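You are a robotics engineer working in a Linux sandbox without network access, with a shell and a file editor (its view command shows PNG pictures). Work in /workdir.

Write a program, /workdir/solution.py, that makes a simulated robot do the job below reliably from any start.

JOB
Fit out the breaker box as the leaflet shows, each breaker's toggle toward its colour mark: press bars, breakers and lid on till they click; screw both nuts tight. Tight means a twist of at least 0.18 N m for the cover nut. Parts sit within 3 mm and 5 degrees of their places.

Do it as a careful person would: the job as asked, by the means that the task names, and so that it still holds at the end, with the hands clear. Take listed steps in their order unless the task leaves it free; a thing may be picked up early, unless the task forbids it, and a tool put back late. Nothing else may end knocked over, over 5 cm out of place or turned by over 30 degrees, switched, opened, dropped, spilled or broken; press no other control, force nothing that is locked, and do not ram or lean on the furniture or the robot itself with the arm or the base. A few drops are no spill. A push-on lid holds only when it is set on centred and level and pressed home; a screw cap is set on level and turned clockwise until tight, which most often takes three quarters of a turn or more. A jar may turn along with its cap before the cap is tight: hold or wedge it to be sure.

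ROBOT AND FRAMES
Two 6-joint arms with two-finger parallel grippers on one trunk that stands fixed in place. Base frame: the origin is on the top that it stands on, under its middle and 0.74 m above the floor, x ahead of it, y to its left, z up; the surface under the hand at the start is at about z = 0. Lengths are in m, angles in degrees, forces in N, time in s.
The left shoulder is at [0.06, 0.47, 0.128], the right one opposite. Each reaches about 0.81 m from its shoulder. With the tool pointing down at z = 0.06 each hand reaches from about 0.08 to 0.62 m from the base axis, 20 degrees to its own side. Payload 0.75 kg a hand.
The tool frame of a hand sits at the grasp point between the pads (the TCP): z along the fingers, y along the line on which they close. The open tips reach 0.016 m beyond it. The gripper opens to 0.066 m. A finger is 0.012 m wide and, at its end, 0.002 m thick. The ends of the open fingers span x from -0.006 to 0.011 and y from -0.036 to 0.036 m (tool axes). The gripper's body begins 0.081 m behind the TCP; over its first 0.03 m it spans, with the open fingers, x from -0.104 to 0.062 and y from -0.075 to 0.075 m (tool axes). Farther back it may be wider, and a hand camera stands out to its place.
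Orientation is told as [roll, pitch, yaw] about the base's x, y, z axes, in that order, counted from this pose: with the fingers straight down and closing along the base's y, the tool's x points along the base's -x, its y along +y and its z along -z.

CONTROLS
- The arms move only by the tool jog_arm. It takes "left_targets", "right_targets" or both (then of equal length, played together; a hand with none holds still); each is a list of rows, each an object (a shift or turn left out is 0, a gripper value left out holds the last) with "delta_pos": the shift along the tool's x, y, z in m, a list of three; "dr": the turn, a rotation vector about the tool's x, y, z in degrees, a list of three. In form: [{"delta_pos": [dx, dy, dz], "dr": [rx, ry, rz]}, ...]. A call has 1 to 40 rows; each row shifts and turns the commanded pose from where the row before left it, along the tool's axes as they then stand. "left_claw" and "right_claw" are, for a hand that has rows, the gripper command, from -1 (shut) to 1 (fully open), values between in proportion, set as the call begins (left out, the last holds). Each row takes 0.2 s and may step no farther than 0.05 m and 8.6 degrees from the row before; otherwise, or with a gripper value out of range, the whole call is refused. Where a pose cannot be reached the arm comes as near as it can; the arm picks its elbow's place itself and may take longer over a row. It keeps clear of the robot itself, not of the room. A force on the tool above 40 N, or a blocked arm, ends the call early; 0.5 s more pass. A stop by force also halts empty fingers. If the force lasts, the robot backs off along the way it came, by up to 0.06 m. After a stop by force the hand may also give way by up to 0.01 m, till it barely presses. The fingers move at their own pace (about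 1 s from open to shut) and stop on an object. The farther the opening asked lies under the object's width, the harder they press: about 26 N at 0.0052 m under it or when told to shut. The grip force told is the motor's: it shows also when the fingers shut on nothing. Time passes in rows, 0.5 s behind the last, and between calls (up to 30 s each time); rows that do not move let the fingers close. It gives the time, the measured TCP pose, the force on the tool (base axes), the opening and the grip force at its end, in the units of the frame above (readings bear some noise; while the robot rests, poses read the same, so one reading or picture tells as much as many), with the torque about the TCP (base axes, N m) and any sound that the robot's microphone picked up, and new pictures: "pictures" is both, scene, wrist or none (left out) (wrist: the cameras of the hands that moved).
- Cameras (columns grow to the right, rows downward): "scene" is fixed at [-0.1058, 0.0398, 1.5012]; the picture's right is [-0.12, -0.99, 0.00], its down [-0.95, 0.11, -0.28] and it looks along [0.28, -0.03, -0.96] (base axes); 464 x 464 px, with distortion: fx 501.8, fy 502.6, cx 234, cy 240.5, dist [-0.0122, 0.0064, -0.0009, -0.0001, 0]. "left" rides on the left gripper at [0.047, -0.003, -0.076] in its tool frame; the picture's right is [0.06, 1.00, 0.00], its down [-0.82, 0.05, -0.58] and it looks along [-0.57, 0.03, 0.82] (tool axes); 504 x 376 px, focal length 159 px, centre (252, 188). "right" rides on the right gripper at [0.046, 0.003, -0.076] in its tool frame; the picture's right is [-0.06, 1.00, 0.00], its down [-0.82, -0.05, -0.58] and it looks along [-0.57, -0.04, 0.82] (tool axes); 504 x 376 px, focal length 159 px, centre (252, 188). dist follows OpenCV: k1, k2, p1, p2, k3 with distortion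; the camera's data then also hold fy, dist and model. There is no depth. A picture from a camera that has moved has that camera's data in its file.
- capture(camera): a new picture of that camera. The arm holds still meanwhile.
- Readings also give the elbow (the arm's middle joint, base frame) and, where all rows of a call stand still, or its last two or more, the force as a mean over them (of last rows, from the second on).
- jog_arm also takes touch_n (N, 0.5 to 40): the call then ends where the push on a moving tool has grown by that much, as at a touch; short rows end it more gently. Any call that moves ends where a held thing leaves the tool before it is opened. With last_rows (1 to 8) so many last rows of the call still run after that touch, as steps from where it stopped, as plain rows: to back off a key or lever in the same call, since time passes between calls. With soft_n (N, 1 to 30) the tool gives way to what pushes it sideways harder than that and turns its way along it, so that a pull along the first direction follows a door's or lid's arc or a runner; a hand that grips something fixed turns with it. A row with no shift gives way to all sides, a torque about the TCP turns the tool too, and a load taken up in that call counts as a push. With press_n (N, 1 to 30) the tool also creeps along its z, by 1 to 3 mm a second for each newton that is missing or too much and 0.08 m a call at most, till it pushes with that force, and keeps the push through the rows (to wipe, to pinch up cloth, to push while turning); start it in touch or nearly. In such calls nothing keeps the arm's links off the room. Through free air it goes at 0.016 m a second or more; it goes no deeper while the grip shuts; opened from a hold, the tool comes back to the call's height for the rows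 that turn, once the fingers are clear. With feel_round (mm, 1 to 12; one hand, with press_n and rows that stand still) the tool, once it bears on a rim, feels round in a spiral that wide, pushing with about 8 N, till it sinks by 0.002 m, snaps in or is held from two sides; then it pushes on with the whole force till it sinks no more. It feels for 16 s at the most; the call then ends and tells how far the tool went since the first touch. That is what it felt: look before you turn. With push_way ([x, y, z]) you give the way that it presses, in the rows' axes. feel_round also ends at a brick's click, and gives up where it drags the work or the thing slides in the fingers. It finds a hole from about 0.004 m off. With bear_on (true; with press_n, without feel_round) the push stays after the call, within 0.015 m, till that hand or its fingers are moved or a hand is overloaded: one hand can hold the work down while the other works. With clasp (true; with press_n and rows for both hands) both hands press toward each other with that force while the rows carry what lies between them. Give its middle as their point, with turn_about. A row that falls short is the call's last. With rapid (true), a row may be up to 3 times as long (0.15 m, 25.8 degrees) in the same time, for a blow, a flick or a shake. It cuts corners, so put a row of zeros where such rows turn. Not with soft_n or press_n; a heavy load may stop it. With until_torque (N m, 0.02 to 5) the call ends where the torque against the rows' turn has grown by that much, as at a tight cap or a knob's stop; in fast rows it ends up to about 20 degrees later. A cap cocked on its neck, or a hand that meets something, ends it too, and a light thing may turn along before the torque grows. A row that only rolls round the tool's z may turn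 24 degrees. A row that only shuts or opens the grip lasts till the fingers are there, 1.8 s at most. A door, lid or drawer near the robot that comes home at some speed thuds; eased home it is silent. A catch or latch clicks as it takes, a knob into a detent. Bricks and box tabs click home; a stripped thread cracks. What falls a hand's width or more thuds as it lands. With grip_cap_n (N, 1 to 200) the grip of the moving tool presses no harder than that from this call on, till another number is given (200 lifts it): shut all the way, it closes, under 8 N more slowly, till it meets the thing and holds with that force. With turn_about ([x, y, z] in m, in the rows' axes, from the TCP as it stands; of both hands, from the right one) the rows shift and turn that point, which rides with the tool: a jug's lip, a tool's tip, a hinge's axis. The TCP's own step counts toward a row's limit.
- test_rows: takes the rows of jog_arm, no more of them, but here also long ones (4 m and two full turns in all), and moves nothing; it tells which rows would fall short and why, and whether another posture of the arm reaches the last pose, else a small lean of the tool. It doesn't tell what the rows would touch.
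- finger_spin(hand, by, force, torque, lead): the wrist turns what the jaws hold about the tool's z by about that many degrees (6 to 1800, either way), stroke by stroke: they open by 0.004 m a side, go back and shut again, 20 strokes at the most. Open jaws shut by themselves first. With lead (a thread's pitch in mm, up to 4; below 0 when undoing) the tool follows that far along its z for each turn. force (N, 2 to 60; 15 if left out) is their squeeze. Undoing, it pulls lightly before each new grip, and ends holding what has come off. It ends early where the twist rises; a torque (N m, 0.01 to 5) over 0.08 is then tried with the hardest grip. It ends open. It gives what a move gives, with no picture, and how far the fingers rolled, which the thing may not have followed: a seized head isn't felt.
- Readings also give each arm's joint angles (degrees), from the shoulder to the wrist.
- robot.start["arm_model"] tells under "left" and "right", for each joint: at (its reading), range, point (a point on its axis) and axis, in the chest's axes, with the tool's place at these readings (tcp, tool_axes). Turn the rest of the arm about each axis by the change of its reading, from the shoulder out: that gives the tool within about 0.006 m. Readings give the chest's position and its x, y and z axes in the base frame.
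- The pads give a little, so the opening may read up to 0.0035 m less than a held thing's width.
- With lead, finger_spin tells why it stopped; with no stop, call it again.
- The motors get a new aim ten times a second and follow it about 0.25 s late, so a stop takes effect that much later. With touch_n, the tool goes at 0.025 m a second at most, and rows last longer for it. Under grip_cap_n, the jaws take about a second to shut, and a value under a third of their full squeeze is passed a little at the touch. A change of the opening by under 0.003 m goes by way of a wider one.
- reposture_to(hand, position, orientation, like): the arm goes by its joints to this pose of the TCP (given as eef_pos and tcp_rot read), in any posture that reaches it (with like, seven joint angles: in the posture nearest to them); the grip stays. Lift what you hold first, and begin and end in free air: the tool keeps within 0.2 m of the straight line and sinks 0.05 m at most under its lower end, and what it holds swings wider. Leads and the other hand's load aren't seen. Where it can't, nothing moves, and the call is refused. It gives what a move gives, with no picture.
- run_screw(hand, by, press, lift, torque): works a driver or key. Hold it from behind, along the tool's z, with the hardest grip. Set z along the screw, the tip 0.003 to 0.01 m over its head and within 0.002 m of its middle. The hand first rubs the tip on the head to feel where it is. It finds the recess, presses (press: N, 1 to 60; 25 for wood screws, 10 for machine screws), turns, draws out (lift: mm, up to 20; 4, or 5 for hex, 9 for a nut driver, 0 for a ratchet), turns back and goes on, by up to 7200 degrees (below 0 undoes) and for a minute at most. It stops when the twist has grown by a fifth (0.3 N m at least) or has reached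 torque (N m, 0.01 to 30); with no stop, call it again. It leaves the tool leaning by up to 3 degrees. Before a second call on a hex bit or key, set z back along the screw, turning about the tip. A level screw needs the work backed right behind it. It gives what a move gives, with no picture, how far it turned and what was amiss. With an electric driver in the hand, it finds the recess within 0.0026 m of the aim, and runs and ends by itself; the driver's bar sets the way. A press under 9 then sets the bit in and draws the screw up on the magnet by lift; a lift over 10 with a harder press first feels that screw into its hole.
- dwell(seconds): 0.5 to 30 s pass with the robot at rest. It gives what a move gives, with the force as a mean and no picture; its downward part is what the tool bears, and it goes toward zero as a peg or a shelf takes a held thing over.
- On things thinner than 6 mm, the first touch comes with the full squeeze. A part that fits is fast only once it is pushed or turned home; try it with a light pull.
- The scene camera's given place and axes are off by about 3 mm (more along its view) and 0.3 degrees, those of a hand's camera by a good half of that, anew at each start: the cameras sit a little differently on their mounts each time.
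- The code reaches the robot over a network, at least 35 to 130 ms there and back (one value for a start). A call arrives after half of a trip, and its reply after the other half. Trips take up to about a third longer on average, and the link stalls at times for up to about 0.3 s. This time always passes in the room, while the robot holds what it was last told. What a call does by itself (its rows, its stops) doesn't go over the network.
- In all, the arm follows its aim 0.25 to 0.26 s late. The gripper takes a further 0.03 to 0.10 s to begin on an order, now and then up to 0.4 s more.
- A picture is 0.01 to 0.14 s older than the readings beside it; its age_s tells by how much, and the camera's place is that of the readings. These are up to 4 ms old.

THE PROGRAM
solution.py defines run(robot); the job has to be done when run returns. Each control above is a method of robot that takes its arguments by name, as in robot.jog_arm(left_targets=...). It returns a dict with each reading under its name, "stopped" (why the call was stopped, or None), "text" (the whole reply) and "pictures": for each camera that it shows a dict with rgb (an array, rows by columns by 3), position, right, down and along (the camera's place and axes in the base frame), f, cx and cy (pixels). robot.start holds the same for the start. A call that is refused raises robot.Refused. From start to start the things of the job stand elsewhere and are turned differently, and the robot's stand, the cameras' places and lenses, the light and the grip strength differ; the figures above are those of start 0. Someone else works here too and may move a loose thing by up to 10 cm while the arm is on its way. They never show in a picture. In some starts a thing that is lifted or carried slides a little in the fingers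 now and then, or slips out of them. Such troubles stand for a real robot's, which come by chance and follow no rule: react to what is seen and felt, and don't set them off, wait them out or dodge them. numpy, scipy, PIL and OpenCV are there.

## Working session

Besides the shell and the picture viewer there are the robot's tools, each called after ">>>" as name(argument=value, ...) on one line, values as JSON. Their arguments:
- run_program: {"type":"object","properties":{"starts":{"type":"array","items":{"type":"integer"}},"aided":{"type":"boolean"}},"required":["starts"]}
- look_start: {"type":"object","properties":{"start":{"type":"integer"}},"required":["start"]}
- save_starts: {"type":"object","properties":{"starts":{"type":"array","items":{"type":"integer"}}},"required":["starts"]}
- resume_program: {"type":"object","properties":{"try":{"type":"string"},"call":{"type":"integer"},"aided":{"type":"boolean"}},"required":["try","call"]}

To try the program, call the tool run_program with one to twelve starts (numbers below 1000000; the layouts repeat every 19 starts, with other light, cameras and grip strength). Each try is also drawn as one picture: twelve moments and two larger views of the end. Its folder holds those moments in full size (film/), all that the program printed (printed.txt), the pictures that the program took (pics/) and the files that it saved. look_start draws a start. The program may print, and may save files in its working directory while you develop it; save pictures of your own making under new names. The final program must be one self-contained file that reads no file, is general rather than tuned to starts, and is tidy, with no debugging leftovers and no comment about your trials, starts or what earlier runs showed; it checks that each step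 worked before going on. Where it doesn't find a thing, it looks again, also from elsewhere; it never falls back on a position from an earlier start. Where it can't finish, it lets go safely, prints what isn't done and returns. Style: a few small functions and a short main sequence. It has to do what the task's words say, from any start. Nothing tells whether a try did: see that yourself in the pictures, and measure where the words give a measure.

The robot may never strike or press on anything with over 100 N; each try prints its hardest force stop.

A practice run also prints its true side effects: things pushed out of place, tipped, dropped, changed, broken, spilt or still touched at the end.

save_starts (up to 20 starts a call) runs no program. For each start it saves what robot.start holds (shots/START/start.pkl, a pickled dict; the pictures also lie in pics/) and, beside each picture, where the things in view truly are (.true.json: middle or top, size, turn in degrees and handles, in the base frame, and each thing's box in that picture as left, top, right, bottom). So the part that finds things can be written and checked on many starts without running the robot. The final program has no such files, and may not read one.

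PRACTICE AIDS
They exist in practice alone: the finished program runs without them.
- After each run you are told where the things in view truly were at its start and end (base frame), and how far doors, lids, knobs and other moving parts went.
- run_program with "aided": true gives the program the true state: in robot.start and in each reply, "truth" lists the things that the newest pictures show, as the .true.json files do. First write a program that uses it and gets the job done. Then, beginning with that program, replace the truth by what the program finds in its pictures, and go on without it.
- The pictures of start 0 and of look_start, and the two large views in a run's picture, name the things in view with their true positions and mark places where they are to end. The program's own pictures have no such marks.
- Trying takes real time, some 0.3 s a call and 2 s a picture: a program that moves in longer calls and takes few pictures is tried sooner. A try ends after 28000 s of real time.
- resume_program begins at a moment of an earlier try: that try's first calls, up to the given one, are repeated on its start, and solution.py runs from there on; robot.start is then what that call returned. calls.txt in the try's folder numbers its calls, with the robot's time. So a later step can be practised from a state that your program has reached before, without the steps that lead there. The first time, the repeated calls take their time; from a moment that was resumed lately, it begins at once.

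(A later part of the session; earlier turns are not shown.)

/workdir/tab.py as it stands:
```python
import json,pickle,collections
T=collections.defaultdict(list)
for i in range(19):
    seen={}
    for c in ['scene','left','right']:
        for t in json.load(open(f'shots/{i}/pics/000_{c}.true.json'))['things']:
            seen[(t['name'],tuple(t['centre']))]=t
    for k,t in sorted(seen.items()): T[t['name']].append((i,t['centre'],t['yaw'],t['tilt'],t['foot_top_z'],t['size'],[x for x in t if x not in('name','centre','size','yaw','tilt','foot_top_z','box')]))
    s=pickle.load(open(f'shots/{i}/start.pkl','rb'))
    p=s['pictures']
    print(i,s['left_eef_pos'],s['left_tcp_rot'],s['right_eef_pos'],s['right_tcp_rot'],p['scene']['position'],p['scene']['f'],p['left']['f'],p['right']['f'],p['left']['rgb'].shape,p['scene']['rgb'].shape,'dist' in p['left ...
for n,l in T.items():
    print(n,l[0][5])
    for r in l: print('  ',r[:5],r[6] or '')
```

View /workdir/v/a.png

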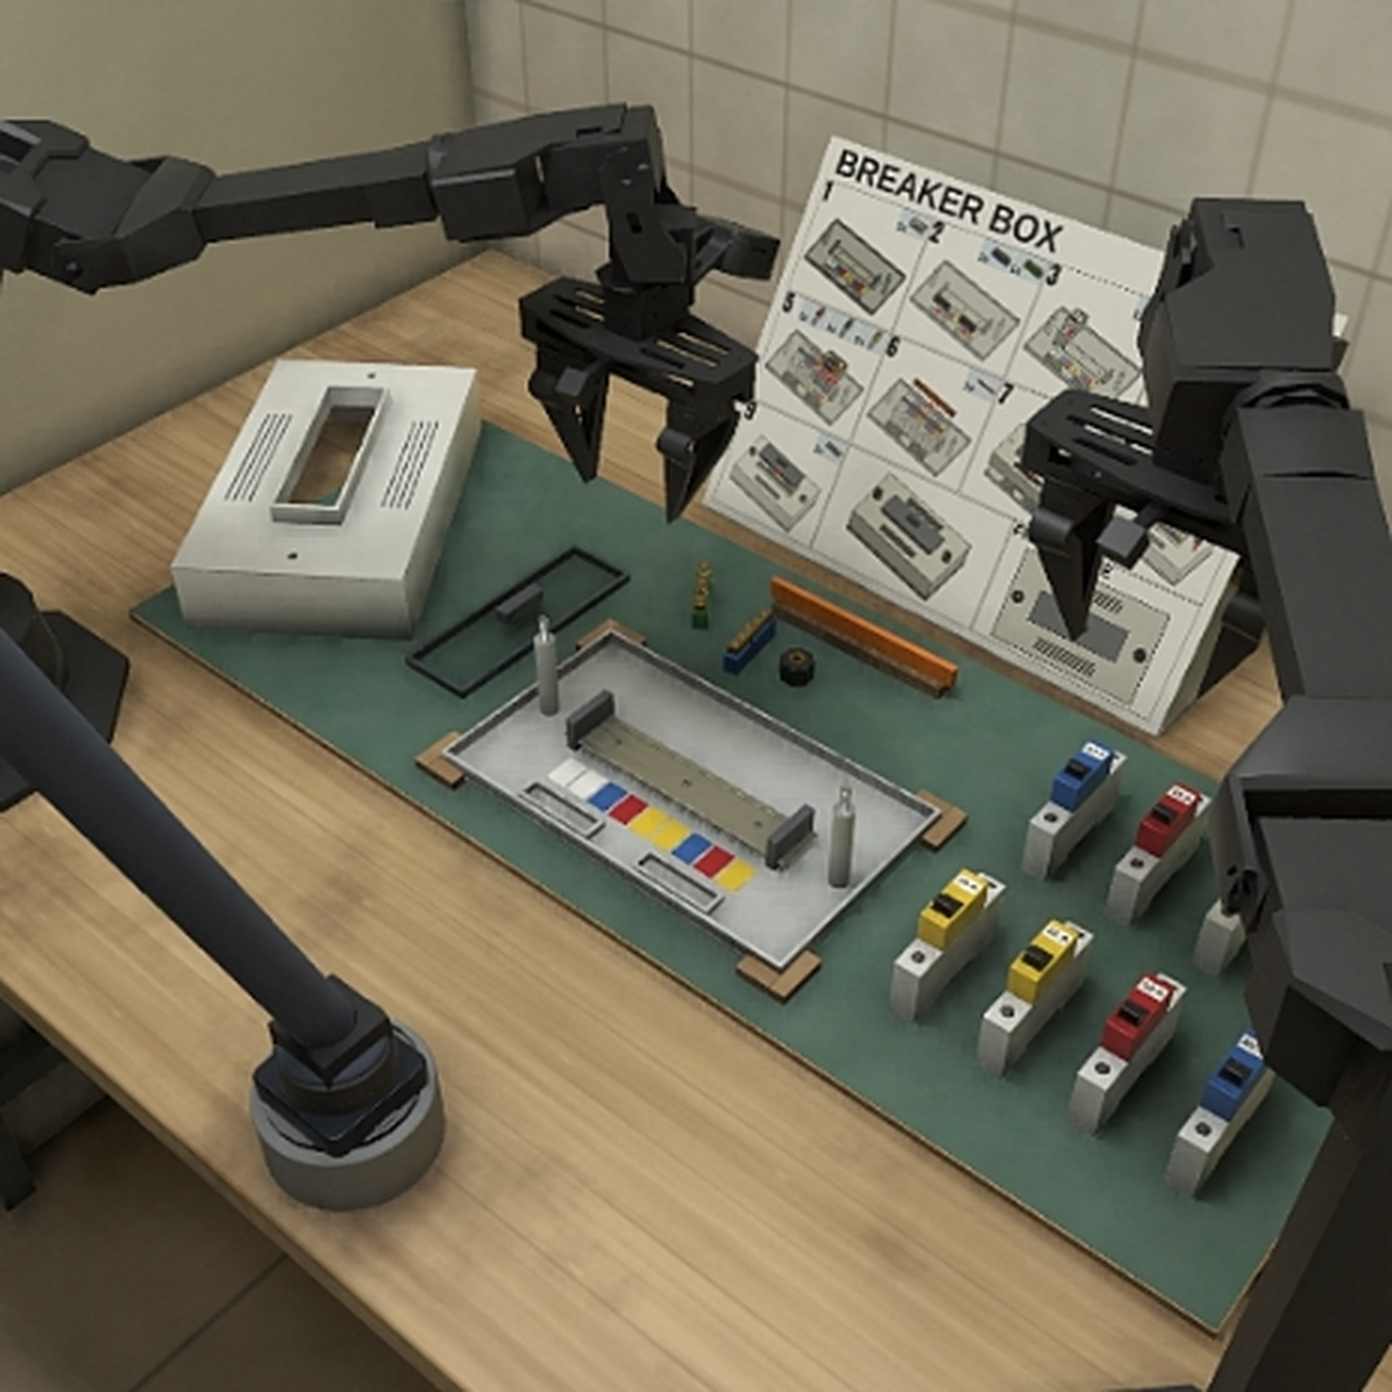

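View /workdir/v/b.png

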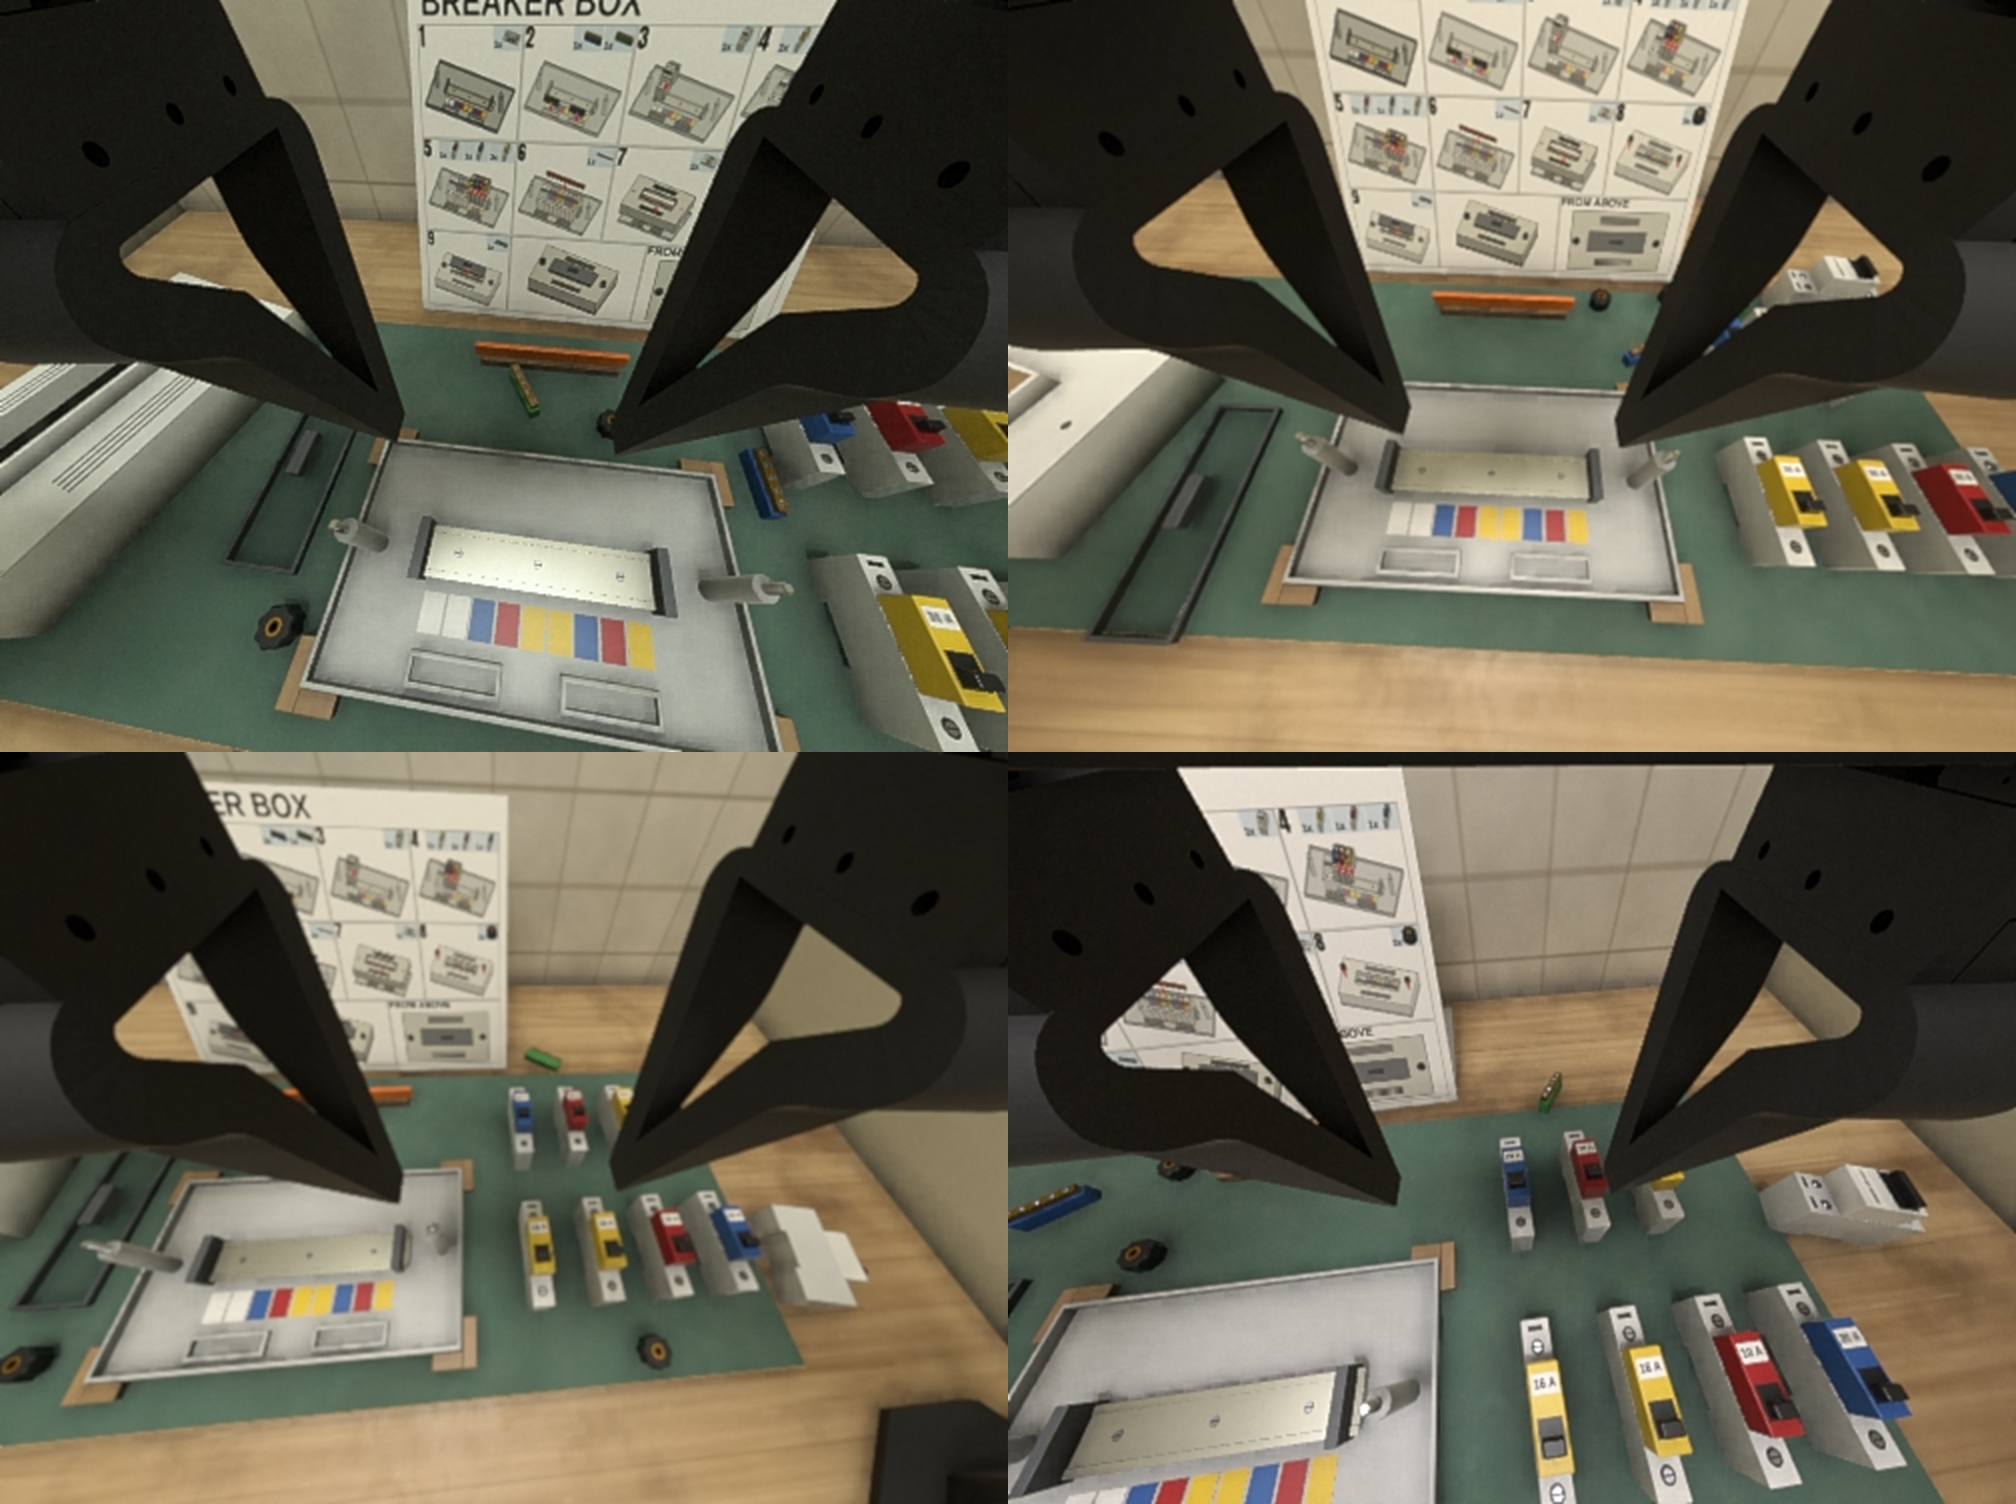

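```bash
cd /workdir; cat > solution.py <<'E'
import numpy as np, os, sys, pickle, time
from scipy.spatial.transform import Rotation as Rot
R0=np.diag([-1.,1,-1])
def rpy(r,p,y): return Rot.from_euler('xyz',[r,p,y],degrees=True).as_matrix()@R0
def pose(r,h): return np.array(r[h+'_eef_pos']), rpy(*r[h+'_tcp_rot'])
def rows(p0,Ra,p1,Rb,step=0.03,ang=7):
    rv=Rot.from_matrix(Ra.T@Rb).as_rotvec(degrees=True)
    n=int(max(1,np.ceil(np.linalg.norm(p1-p0)/step),np.ceil(np.linalg.norm(rv)/ang)))
    out=[];R=Ra
    for i in range(n):
        out.append({'delta_pos':(R.T@(p1-p0)/n).tolist(),'dr':(rv/n).tolist()})
        R=R@Rot.from_rotvec(rv/n,degrees=True).as_matrix()
    return out
def run(robot):
    print(os.getcwd(), os.listdir('.'), os.path.exists('/workdir/tab.py'), os.cpu_count(), [m for m in dir(robot) if m[0]!='_'])
    print(robot.start.keys())
    log=[]
    cmd={h:pose(robot.start,h) for h in('left','right')}
    def go(h,p,e,pic='wrist',**k):
        p=np.array(p,float);R=rpy(*e)
        t=time.time()
        r=robot.jog_arm(**{h+'_targets':rows(*cmd[h],p,R)},pictures=pic,**k)
        cmd[h]=(p,R)
        print(h,p,e,'->',r[h+'_eef_pos'],r[h+'_tcp_rot'],r[h+'_ft_force'],r['stopped'],r['clock'],round(time.time()-t,2))
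        log.append(r)
        return r
    r=go('right',[0.35,-0.15,0.25],[0,-20,0]); print(r['text']); print(r.keys())
    r=robot.test_rows(right_targets=[{'delta_pos':[-0.2,0.2,0.1]}]); print(r)
    go('right',[0.46,-0.15,0.22],[0,-30,0])
    go('right',[0.50,-0.15,0.20],[0,-30,0])
    go('right',[0.50,-0.05,0.20],[15,-30,0])
    go('right',[0.50,0.03,0.20],[25,-30,0])
    go('right',[0.48,0.03,0.13],[25,-30,0])
    go('right',[0.48,-0.06,0.13],[15,-30,0])
    go('right',[0.48,-0.15,0.13],[0,-30,0])
    go('right',[0.30,-0.05,0.18],[0,0,0],pic='both')
    go('right',[0.26,-0.025,0.10],[0,15,0])
    go('right',[0.22,-0.025,0.06],[0,15,0])
    go('right',[0.26,-0.025,0.15],[0,0,0])
    go('right',[0.26,-0.025,0.15],[0,0,90])
    go('right',[0.26,-0.025,0.10],[0,0,90])
    go('right',[0.25,-0.24,0.13],[0,0,90])
    go('right',[0.25,-0.24,0.11],[0,0,0])
    go('right',[0.25,-0.24,0.15],[0,0,-90])
    pickle.dump(log,open('log.pkl','wb'))
E
```

```text
(no output)
```

>>> run_program(starts=[0], aided=true)

```text
start 0: the program ran to its end; ended at 30 s after 18 calls; force stops 0; side effects: none; picture: runs/004_start0/film.png
truly, at the start (base frame, m): busbar comb middle [0.46, -0.025, 0.024], turned -90.0 degrees; breaker box cover middle [0.341, 0.36, 0.045], turned -10.0 degrees; earth terminal bar middle [0.416, -0.047, 0.021], turned -117.0 degrees; neutral terminal bar middle [0.405, 0.057, 0.021], turned 18.0 degrees; main breaker block middle [0.459, -0.467, 0.043], turned -11.0 degrees; twenty amp breaker middle [0.395, -0.24, 0.046], turned -90.0 degrees; ten amp breaker middle [0.25, -0.36, 0.046], turned -90.0 degrees; sixteen amp breaker middle [0.25, -0.24, 0.046], turned -90.0 degrees; sixteen amp breaker middle [0.395, -0.36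, 0.046], turned -90.0 degrees; twenty amp breaker middle [0.25, -0.42, 0.046], turned -90.0 degrees; ten amp breaker middle [0.395, -0.3, 0.046], turned -90.0 degrees; sixteen amp breaker middle [0.25, -0.3, 0.046], turned -90.0 degrees; cover nut middle [0.485, -0.225, 0.019], turned -66.0 degrees; cover nut middle [0.169, -0.26, 0.019], turned 153.0 degrees; window lid middle [0.384, 0.186, 0.021], turned -9.0 degrees; breaker box back middle [0.265, -0.025, 0.052], turned -90.0 degrees
truly, at the end (base frame, m): busbar comb middle [0.46, -0.025, 0.024], turned -90.0 degrees; breaker box cover middle [0.341, 0.36, 0.045], turned -10.0 degrees; earth terminal bar middle [0.416, -0.047, 0.021], turned -117.0 degrees; neutral terminal bar middle [0.405, 0.057, 0.021], turned 18.0 degrees; main breaker block middle [0.459, -0.467, 0.043], turned -11.0 degrees; twenty amp breaker middle [0.395, -0.24, 0.046], turned -90.0 degrees; ten amp breaker middle [0.25, -0.36, 0.046], turned -90.0 degrees; sixteen amp breaker middle [0.25, -0.24, 0.046], turned -90.0 degrees; sixteen amp breaker middle [0.395, -0.36, 0.046], turned -90.0 degrees; twenty amp breaker middle [0.25, -0.42, 0.046], turned -90.0 degrees; ten amp breaker middle [0.395, -0.3, 0.046], turned -90.0 degrees; sixteen amp breaker middle [0.25, -0.3, 0.046], turned -90.0 degrees; cover nut middle [0.485, -0.225, 0.019], turned -66.0 degrees; cover nut middle [0.169, -0.26, 0.019], turned 153.0 degrees; window lid middle [0.384, 0.186, 0.021], turned -9.0 degrees; breaker box back middle [0.265, -0.025, 0.052], turned -90.0 degrees
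'foot_top_z': [0.009, 0.083]}, {'name': 'cover nut', 'centre': [0.485, -0.225, 0.019], 'size': [0.026, 0.026, 0.02], 'yaw': -66.0, 'tilt': 0, 'foot_top_z': [0.009, 0.029]}, {'name': 'cover nut', 'centre': [0.169, -0.26, 0.019], 'size': [0.026, 0.026, 0.02], 'yaw': 153.0, 'tilt': 0, 'foot_top_z': [0.009, 0.029]}, {'name': 'window lid', 'centre': [0.384, 0.186, 0.021], 'size': [0.178, 0.059, 0.023], 'yaw': -9.0, 'tilt': 0, 'foot_top_z': [0.009, 0.032]}, {'name': 'breaker box work board', 'centre': [0.325, -0.025, 0.01], 'size': [0.9, 0.36, 0.02], 'yaw': -90.0, 'tilt': 0, 'foot_top_z': [0.0, 0.02]}], 'pictures': {}}
right [ 0.46 -0.15  0.22] [0, -30, 0] -> [0.4548, -0.1494, 0.2178] [-0.7, -29.4, 0.2] [-6.5, -7.0, -3.7] None 3.8 1.9
right [ 0.5  -0.15  0.2 ] [0, -30, 0] -> [0.4971, -0.152, 0.1982] [-0.9, -29.6, 0.4] [-8.0, -7.6, -3.1] None 4.8 1.52
right [ 0.5  -0.05  0.2 ] [15, -30, 0] -> [0.4996, -0.0541, 0.1963] [14.0, -29.8, 0.0] [-8.4, -8.6, -3.0] None 6.3 1.88
right [0.5  0.03 0.2 ] [25, -30, 0] -> [0.5002, 0.0263, 0.195] [23.8, -29.8, 0.2] [-9.5, -12.5, -3.6] None 7.5 1.69
right [0.48 0.03 0.13] [25, -30, 0] -> [0.4811, 0.0287, 0.1022] [22.5, -28.8, 1.0] [9.0, 12.0, -1.0] None 8.8 1.96
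right [ 0.48 -0.06  0.13] [15, -30, 0] -> [0.4813, -0.0573, 0.1088] [13.5, -28.9, 1.0] [6.3, 8.2, -0.6] None 10.0 1.47
right [ 0.48 -0.15  0.13] [0, -30, 0] -> [0.4815, -0.1461, 0.114] [-1.0, -29.0, 0.6] [8.2, 7.9, 0.3] None 11.2 1.65
right [ 0.3  -0.05  0.18] [0, 0, 0] -> [0.3015, -0.0515, 0.1784] [-0.6, -0.6, 0.0] [-4.8, -9.4, -4.3] None 13.5 3.18
right [ 0.26  -0.025  0.1  ] [0, 15, 0] -> [0.2641, -0.0249, 0.1046] [-0.1, 13.9, -0.3] [1.7, 2.3, 3.8] None 14.9 2.09
right [ 0.22  -0.025  0.06 ] [0, 15, 0] -> [0.2249, -0.0274, 0.0501] [-1.4, 14.8, -0.3] [3.9, 8.4, -0.1] None 15.9 1.65
right [ 0.26  -0.025  0.15 ] [0, 0, 0] -> [0.2622, -0.028, 0.1305] [-2.3, 1.0, -0.1] [-0.5, -1.7, -4.4] None 17.4 1.56
right [ 0.26  -0.025  0.15 ] [0, 0, 90] -> [0.2621, -0.0263, 0.1344] [0.3, 2.1, 89.2] [2.7, 6.0, 0.0] None 20.6 3.33
right [ 0.26  -0.025  0.1  ] [0, 0, 90] -> [0.263, -0.0231, 0.1026] [-0.5, 0.2, 89.9] [-0.7, 2.6, 3.2] None 21.6 1.76
right [ 0.25 -0.24  0.13] [0, 0, 90] -> [0.2529, -0.236, 0.1257] [0.1, 0.9, 89.9] [3.9, 5.7, 0.5] None 23.9 2.26
right [ 0.25 -0.24  0.11] [0, 0, 0] -> [0.2526, -0.2392, 0.1145] [0.1, -0.6, 0.5] [1.4, 1.2, 2.4] None 27.2 2.79
right [ 0.25 -0.24  0.15] [0, 0, -90] -> [0.2494, -0.2423, 0.1421] [-0.7, -1.3, -89.4] [-1.0, -0.5, -4.3] None 30.4 2.94
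```

```bash
cd /workdir; ls runs/004_start0 runs/004_start0/pics | head -70; cut -c1-900 runs/004_start0/printed.txt | head -40; cat runs/004_start0/calls.txt | cut -c1-200| head -5
```

```text
runs/004_start0:
calls.txt
film
film.png
log.pkl
pics
printed.txt
solution.py

runs/004_start0/pics:
000_left.json
000_left.png
000_right.json
000_right.png
000_scene.json
000_scene.png
001_right.json
001_right.png
003_right.json
003_right.png
004_right.json
004_right.png
005_right.json
005_right.png
007_right.json
007_right.png
008_right.json
008_right.png
009_right.json
009_right.png
010_right.json
010_right.png
011_right.json
011_right.png
011_scene.json
011_scene.png
012_right.json
012_right.png
013_right.json
013_right.png
014_right.json
014_right.png
015_right.json
015_right.png
017_right.json
017_right.png
018_right.json
018_right.png
019_right.json
019_right.png
021_right.json
021_right.png
/workdir/runs/004_start0 ['.link', 'solution.py', 'printed.txt', 'pics'] True 2 ['Refused', 'start']
dict_keys(['stopped', 'text', 'clock', 'left_eef_pos', 'left_tcp_rot', 'left_ft_force', 'left_torque', 'left_finger_gap', 'left_gripper_force', 'left_joint angles', 'left_elbow', 'right_eef_pos', 'right_tcp_rot', 'right_ft_force', 'right_torque', 'right_finger_gap', 'right_gripper_force', 'right_joint angles', 'right_elbow', 'chest position', 'chest axes', 'truth', 'pictures', 'arm_model'])
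right [ 0.35 -0.15  0.25] [0, -20, 0] -> [0.3492, -0.1535, 0.2498] [-0.6, -19.7, 0.3] [-4.3, -6.0, -3.2] None 2.2 3.61
clock: 2.2
left_eef_pos: [0.3964, 0.4694, 0.243]
left_tcp_rot: [0.1, 0.7, 0.0]
left_ft_force: [0.4, -0.6, 0.4]
left_torque: [0.05, 0.1, -0.02]
left_finger_gap: 0.0659
left_gripper_force: 0.0
left_joint angles: [0.1, -3.9, 0.0, 91.8, -0.1, 92.9, 0.0]
left_elbow: [0.099, 0.47, 0.4309]
right_eef_pos: [0.3492, -0.1535, 0.2498]
right_tcp_rot: [-0.6, -19.7, 0.3]
right_ft_force: [-4.3, -6.0, -3.2]
right_torque: [-0.13, 0.2, 0.0]
right_finger_gap: 0.0659
right_gripper_force: 0.0
right_joint angles: [55.1, 5.6, 0.0, 81.2, -16.4, 82.5, 55.5]
right_elbow: [0.1111, -0.3968, 0.4211]
right joints allow a turn about the tool's z of: [120.0, -230.0]
chest position: [-0.0, -0.0002, 0.1279]
chest axes: [[1.0, 0.0, 0.0], [0.0, 1.0, 0.0], [0.0, 0.0, 1.0]]
dict_keys(['stopped', 'text', 'clock', 'left_eef_pos', 'left_tcp_rot', 'left_ft_force', 'left_torque', 'left_finger_gap', 'left_gripper_force', 'left_joint angles', 'left_elbow', 'right_eef_pos', 'right_tcp_rot', 'right_ft_force', 'right_torque', 'right_finger_gap', 'right_gripper_force', 'right_joint angles', 'right_elbow', "right joints allow a turn about the tool's z of", 'chest position', 'chest axes', 'truth', 'pictures'])
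{'stopped': None, 'text': 'right hand would fall short: row 1 (row 1: joint 3 at its end (1 is at the shoulder); short by 0.162 m and 0.0 degrees; no clear posture reaches the last pose from here)', 'right hand would fall short': 'row 1 (row 1: joint 3 at its end (1 is at the shoulder); short by 0.162 m and 0.0 degrees; no clear posture reaches the last pose from here)', 'truth': [{'name': 'busbar comb', 'centre': [0.46, -0.025, 0.024], 'size': [0.162, 0.006, 0.025], 'yaw': -90.0, 'tilt': 0, 'foot_top_z': [0.011, 0.036]}, {'name': 'breaker box cover', 'centre': [0.341, 0.36, 0.045], 'size': [0.29, 0.17, 0.072], 'yaw': -10.0, 'tilt': 0, 'foot_top_z': [0.009, 0.082]}, {'name': 'earth terminal bar', 'centre': [0.416, -0.047, 0.021], 'size': [0.056, 0.012, 0.024], 'yaw': -117.0, 'tilt': 0, 'foot_top_z': [0.009, 0.033]}, {'name': 'neutral terminal bar', 'centre': [0.405, 0.057, 0.021], 'size'
right [ 0.46 -0.15  0.22] [0, -30, 0] -> [0.4548, -0.1494, 0.2178] [-0.7, -29.4, 0.2] [-6.5, -7.0, -3.7] None 3.8 1.9
right [ 0.5  -0.15  0.2 ] [0, -30, 0] -> [0.4971, -0.152, 0.1982] [-0.9, -29.6, 0.4] [-8.0, -7.6, -3.1] None 4.8 1.52
right [ 0.5  -0.05  0.2 ] [15, -30, 0] -> [0.4996, -0.0541, 0.1963] [14.0, -29.8, 0.0] [-8.4, -8.6, -3.0] None 6.3 1.88
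right [0.5  0.03 0.2 ] [25, -30, 0] -> [0.5002, 0.0263, 0.195] [23.8, -29.8, 0.2] [-9.5, -12.5, -3.6] None 7.5 1.69
right [0.48 0.03 0.13] [25, -30, 0] -> [0.4811, 0.0287, 0.1022] [22.5, -28.8, 1.0] [9.0, 12.0, -1.0] None 8.8 1.96
right [ 0.48 -0.06  0.13] [15, -30, 0] -> [0.4813, -0.0573, 0.1088] [13.5, -28.9, 1.0] [6.3, 8.2, -0.6] None 10.0 1.47
right [ 0.48 -0.15  0.13] [0, -30, 0] -> [0.4815, -0.1461, 0.114] [-1.0, -29.0, 0.6] [8.2, 7.9, 0.3] None 11.2 1.65
right [ 0.3  -0.05  0.18] [0, 0, 0] -> [0.3015, -0.0515, 0.1784] [-0.6, -0.6, 0.0] [-4.8, -9.4, -4.3] None 13.5 3.18
right [ 0.26  -0.025  0.1  ] [0, 15, 0] -> [0.2641, -0.0249, 0.1046] [-0.1, 13.9, -0.3] [1.7, 2.3, 3.8] None 14.9 2.09
right [ 0.22  -0.025  0.06 ] [0, 15, 0] -> [0.2249, -0.0274, 0.0501] [-1.4, 14.8, -0.3] [3.9, 8.4, -0.1] None 15.9 1.65
right [ 0.26  -0.025  0.15 ] [0, 0, 0] -> [0.2622, -0.028, 0.1305] [-2.3, 1.0, -0.1] [-0.5, -1.7, -4.4] None 17.4 1.56
right [ 0.26  -0.025  0.15 ] [0, 0, 90] -> [0.2621, -0.0263, 0.1344] [0.3, 2.1, 89.2] [2.7, 6.0, 0.0] None 20.6 3.33
right [ 0.26  -0.025  0.1  ] [0, 0, 90] -> [0.263, -0.0231, 0.1026] [-0.5, 0.2, 89.9] [-0.7, 2.6, 3.2] None 21.6 1.76
right [ 0.25 -0.24  0.13] [0, 0, 90] -> [0.2529, -0.236, 0.1257] [0.1, 0.9, 89.9] [3.9, 5.7, 0.5] None 23.9 2.26
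right [ 0.25 -0.24  0.11] [0, 0, 0] -> [0.2526, -0.2392, 0.1145] [0.1, -0.6, 0.5] [1.4, 1.2, 2.4] None 27.2 2.79
1 2.2 s jog_arm
2 2.4 s test_rows
3 3.8 s jog_arm
4 4.8 s jog_arm
5 6.3 s jog_arm
```

```bash
cd /workdir; cat > mont.py <<'E'
import sys
from PIL import Image, ImageDraw
def mont(files,out,cols=2,scale=2,rot=True,crop=None):
    ims=[]
    for f in files:
        m=Image.open(f).convert('RGB')
        if rot and 'scene' not in f and m.size==(504,376): m=m.rotate(180)
        if crop: m=m.crop(crop)
        m=m.resize((int(m.width*scale),int(m.height*scale)),Image.LANCZOS)
        ImageDraw.Draw(m).text((3,3),f.split('/')[-1],fill=(255,255,0))
        ims.append(m)
    w=max(m.width for m in ims);h=max(m.height for m in ims)
    W=Image.new('RGB',(w*cols,h*((len(ims)+cols-1)//cols)))
    for i,m in enumerate(ims): W.paste(m,((i%cols)*w,(i//cols)*h))
    W.save(out)
if __name__=='__main__':
    import argparse
    a=argparse.ArgumentParser();a.add_argument('f',nargs='+');a.add_argument('-o',default='v/a.png');a.add_argument('-c',type=int,default=2);a.add_argument('-s',type=float,default=2);a.add_argument('--crop',default=None)
    a=a.parse_args();mont(a.f,a.o,a.c,a.s,crop=eval(a.crop) if a.crop else None)
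E
P=runs/004_start0/pics; python3 mont.py $P/004_right.png $P/005_right.png $P/007_right.png $P/009_right.png -s 2.6 --crop "(100,0,400,260)"
```

```text
(no output)
```

View /workdir/v/a.png

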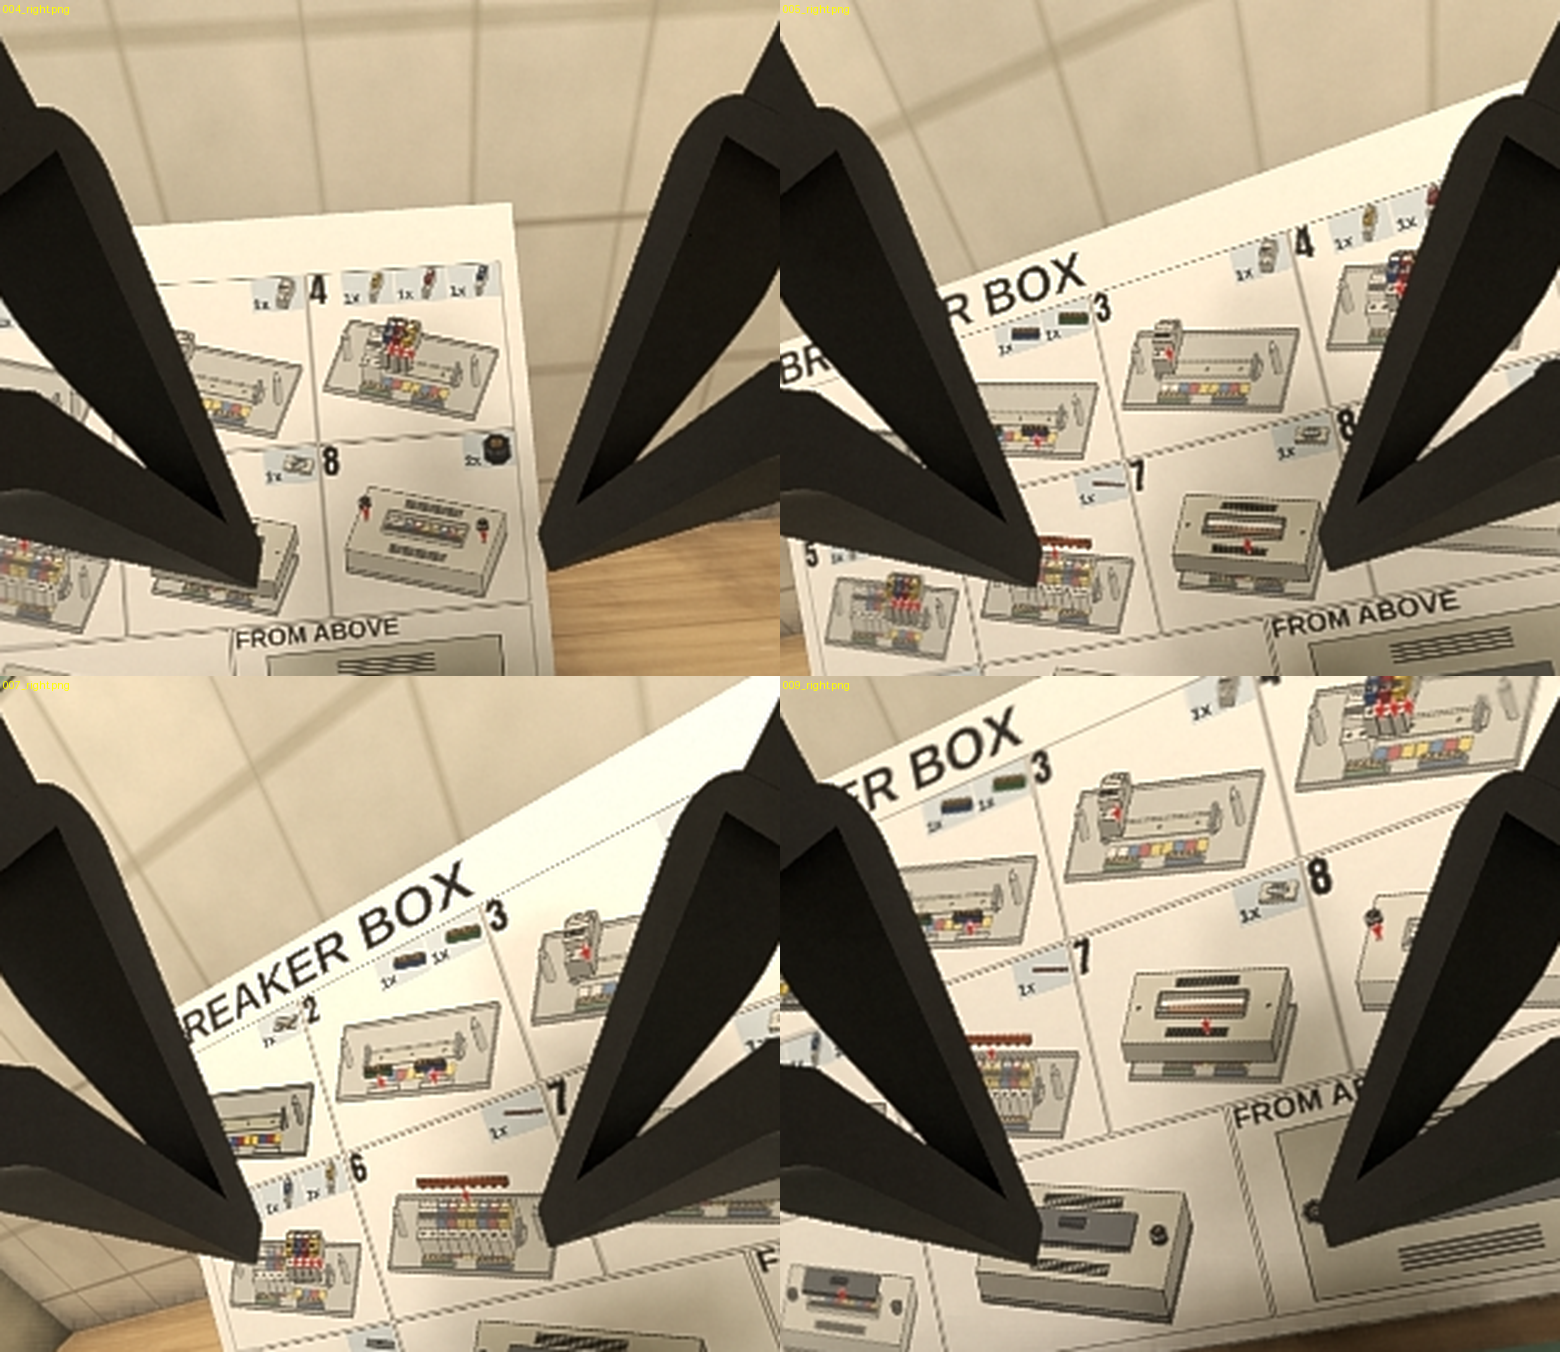

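```bash
cd /workdir; P=runs/004_start0/pics; python3 mont.py $P/011_right.png $P/012_right.png $P/013_right.png $P/017_right.png $P/018_right.png $P/019_right.png -s 1.9
```

```text
(no output)
```

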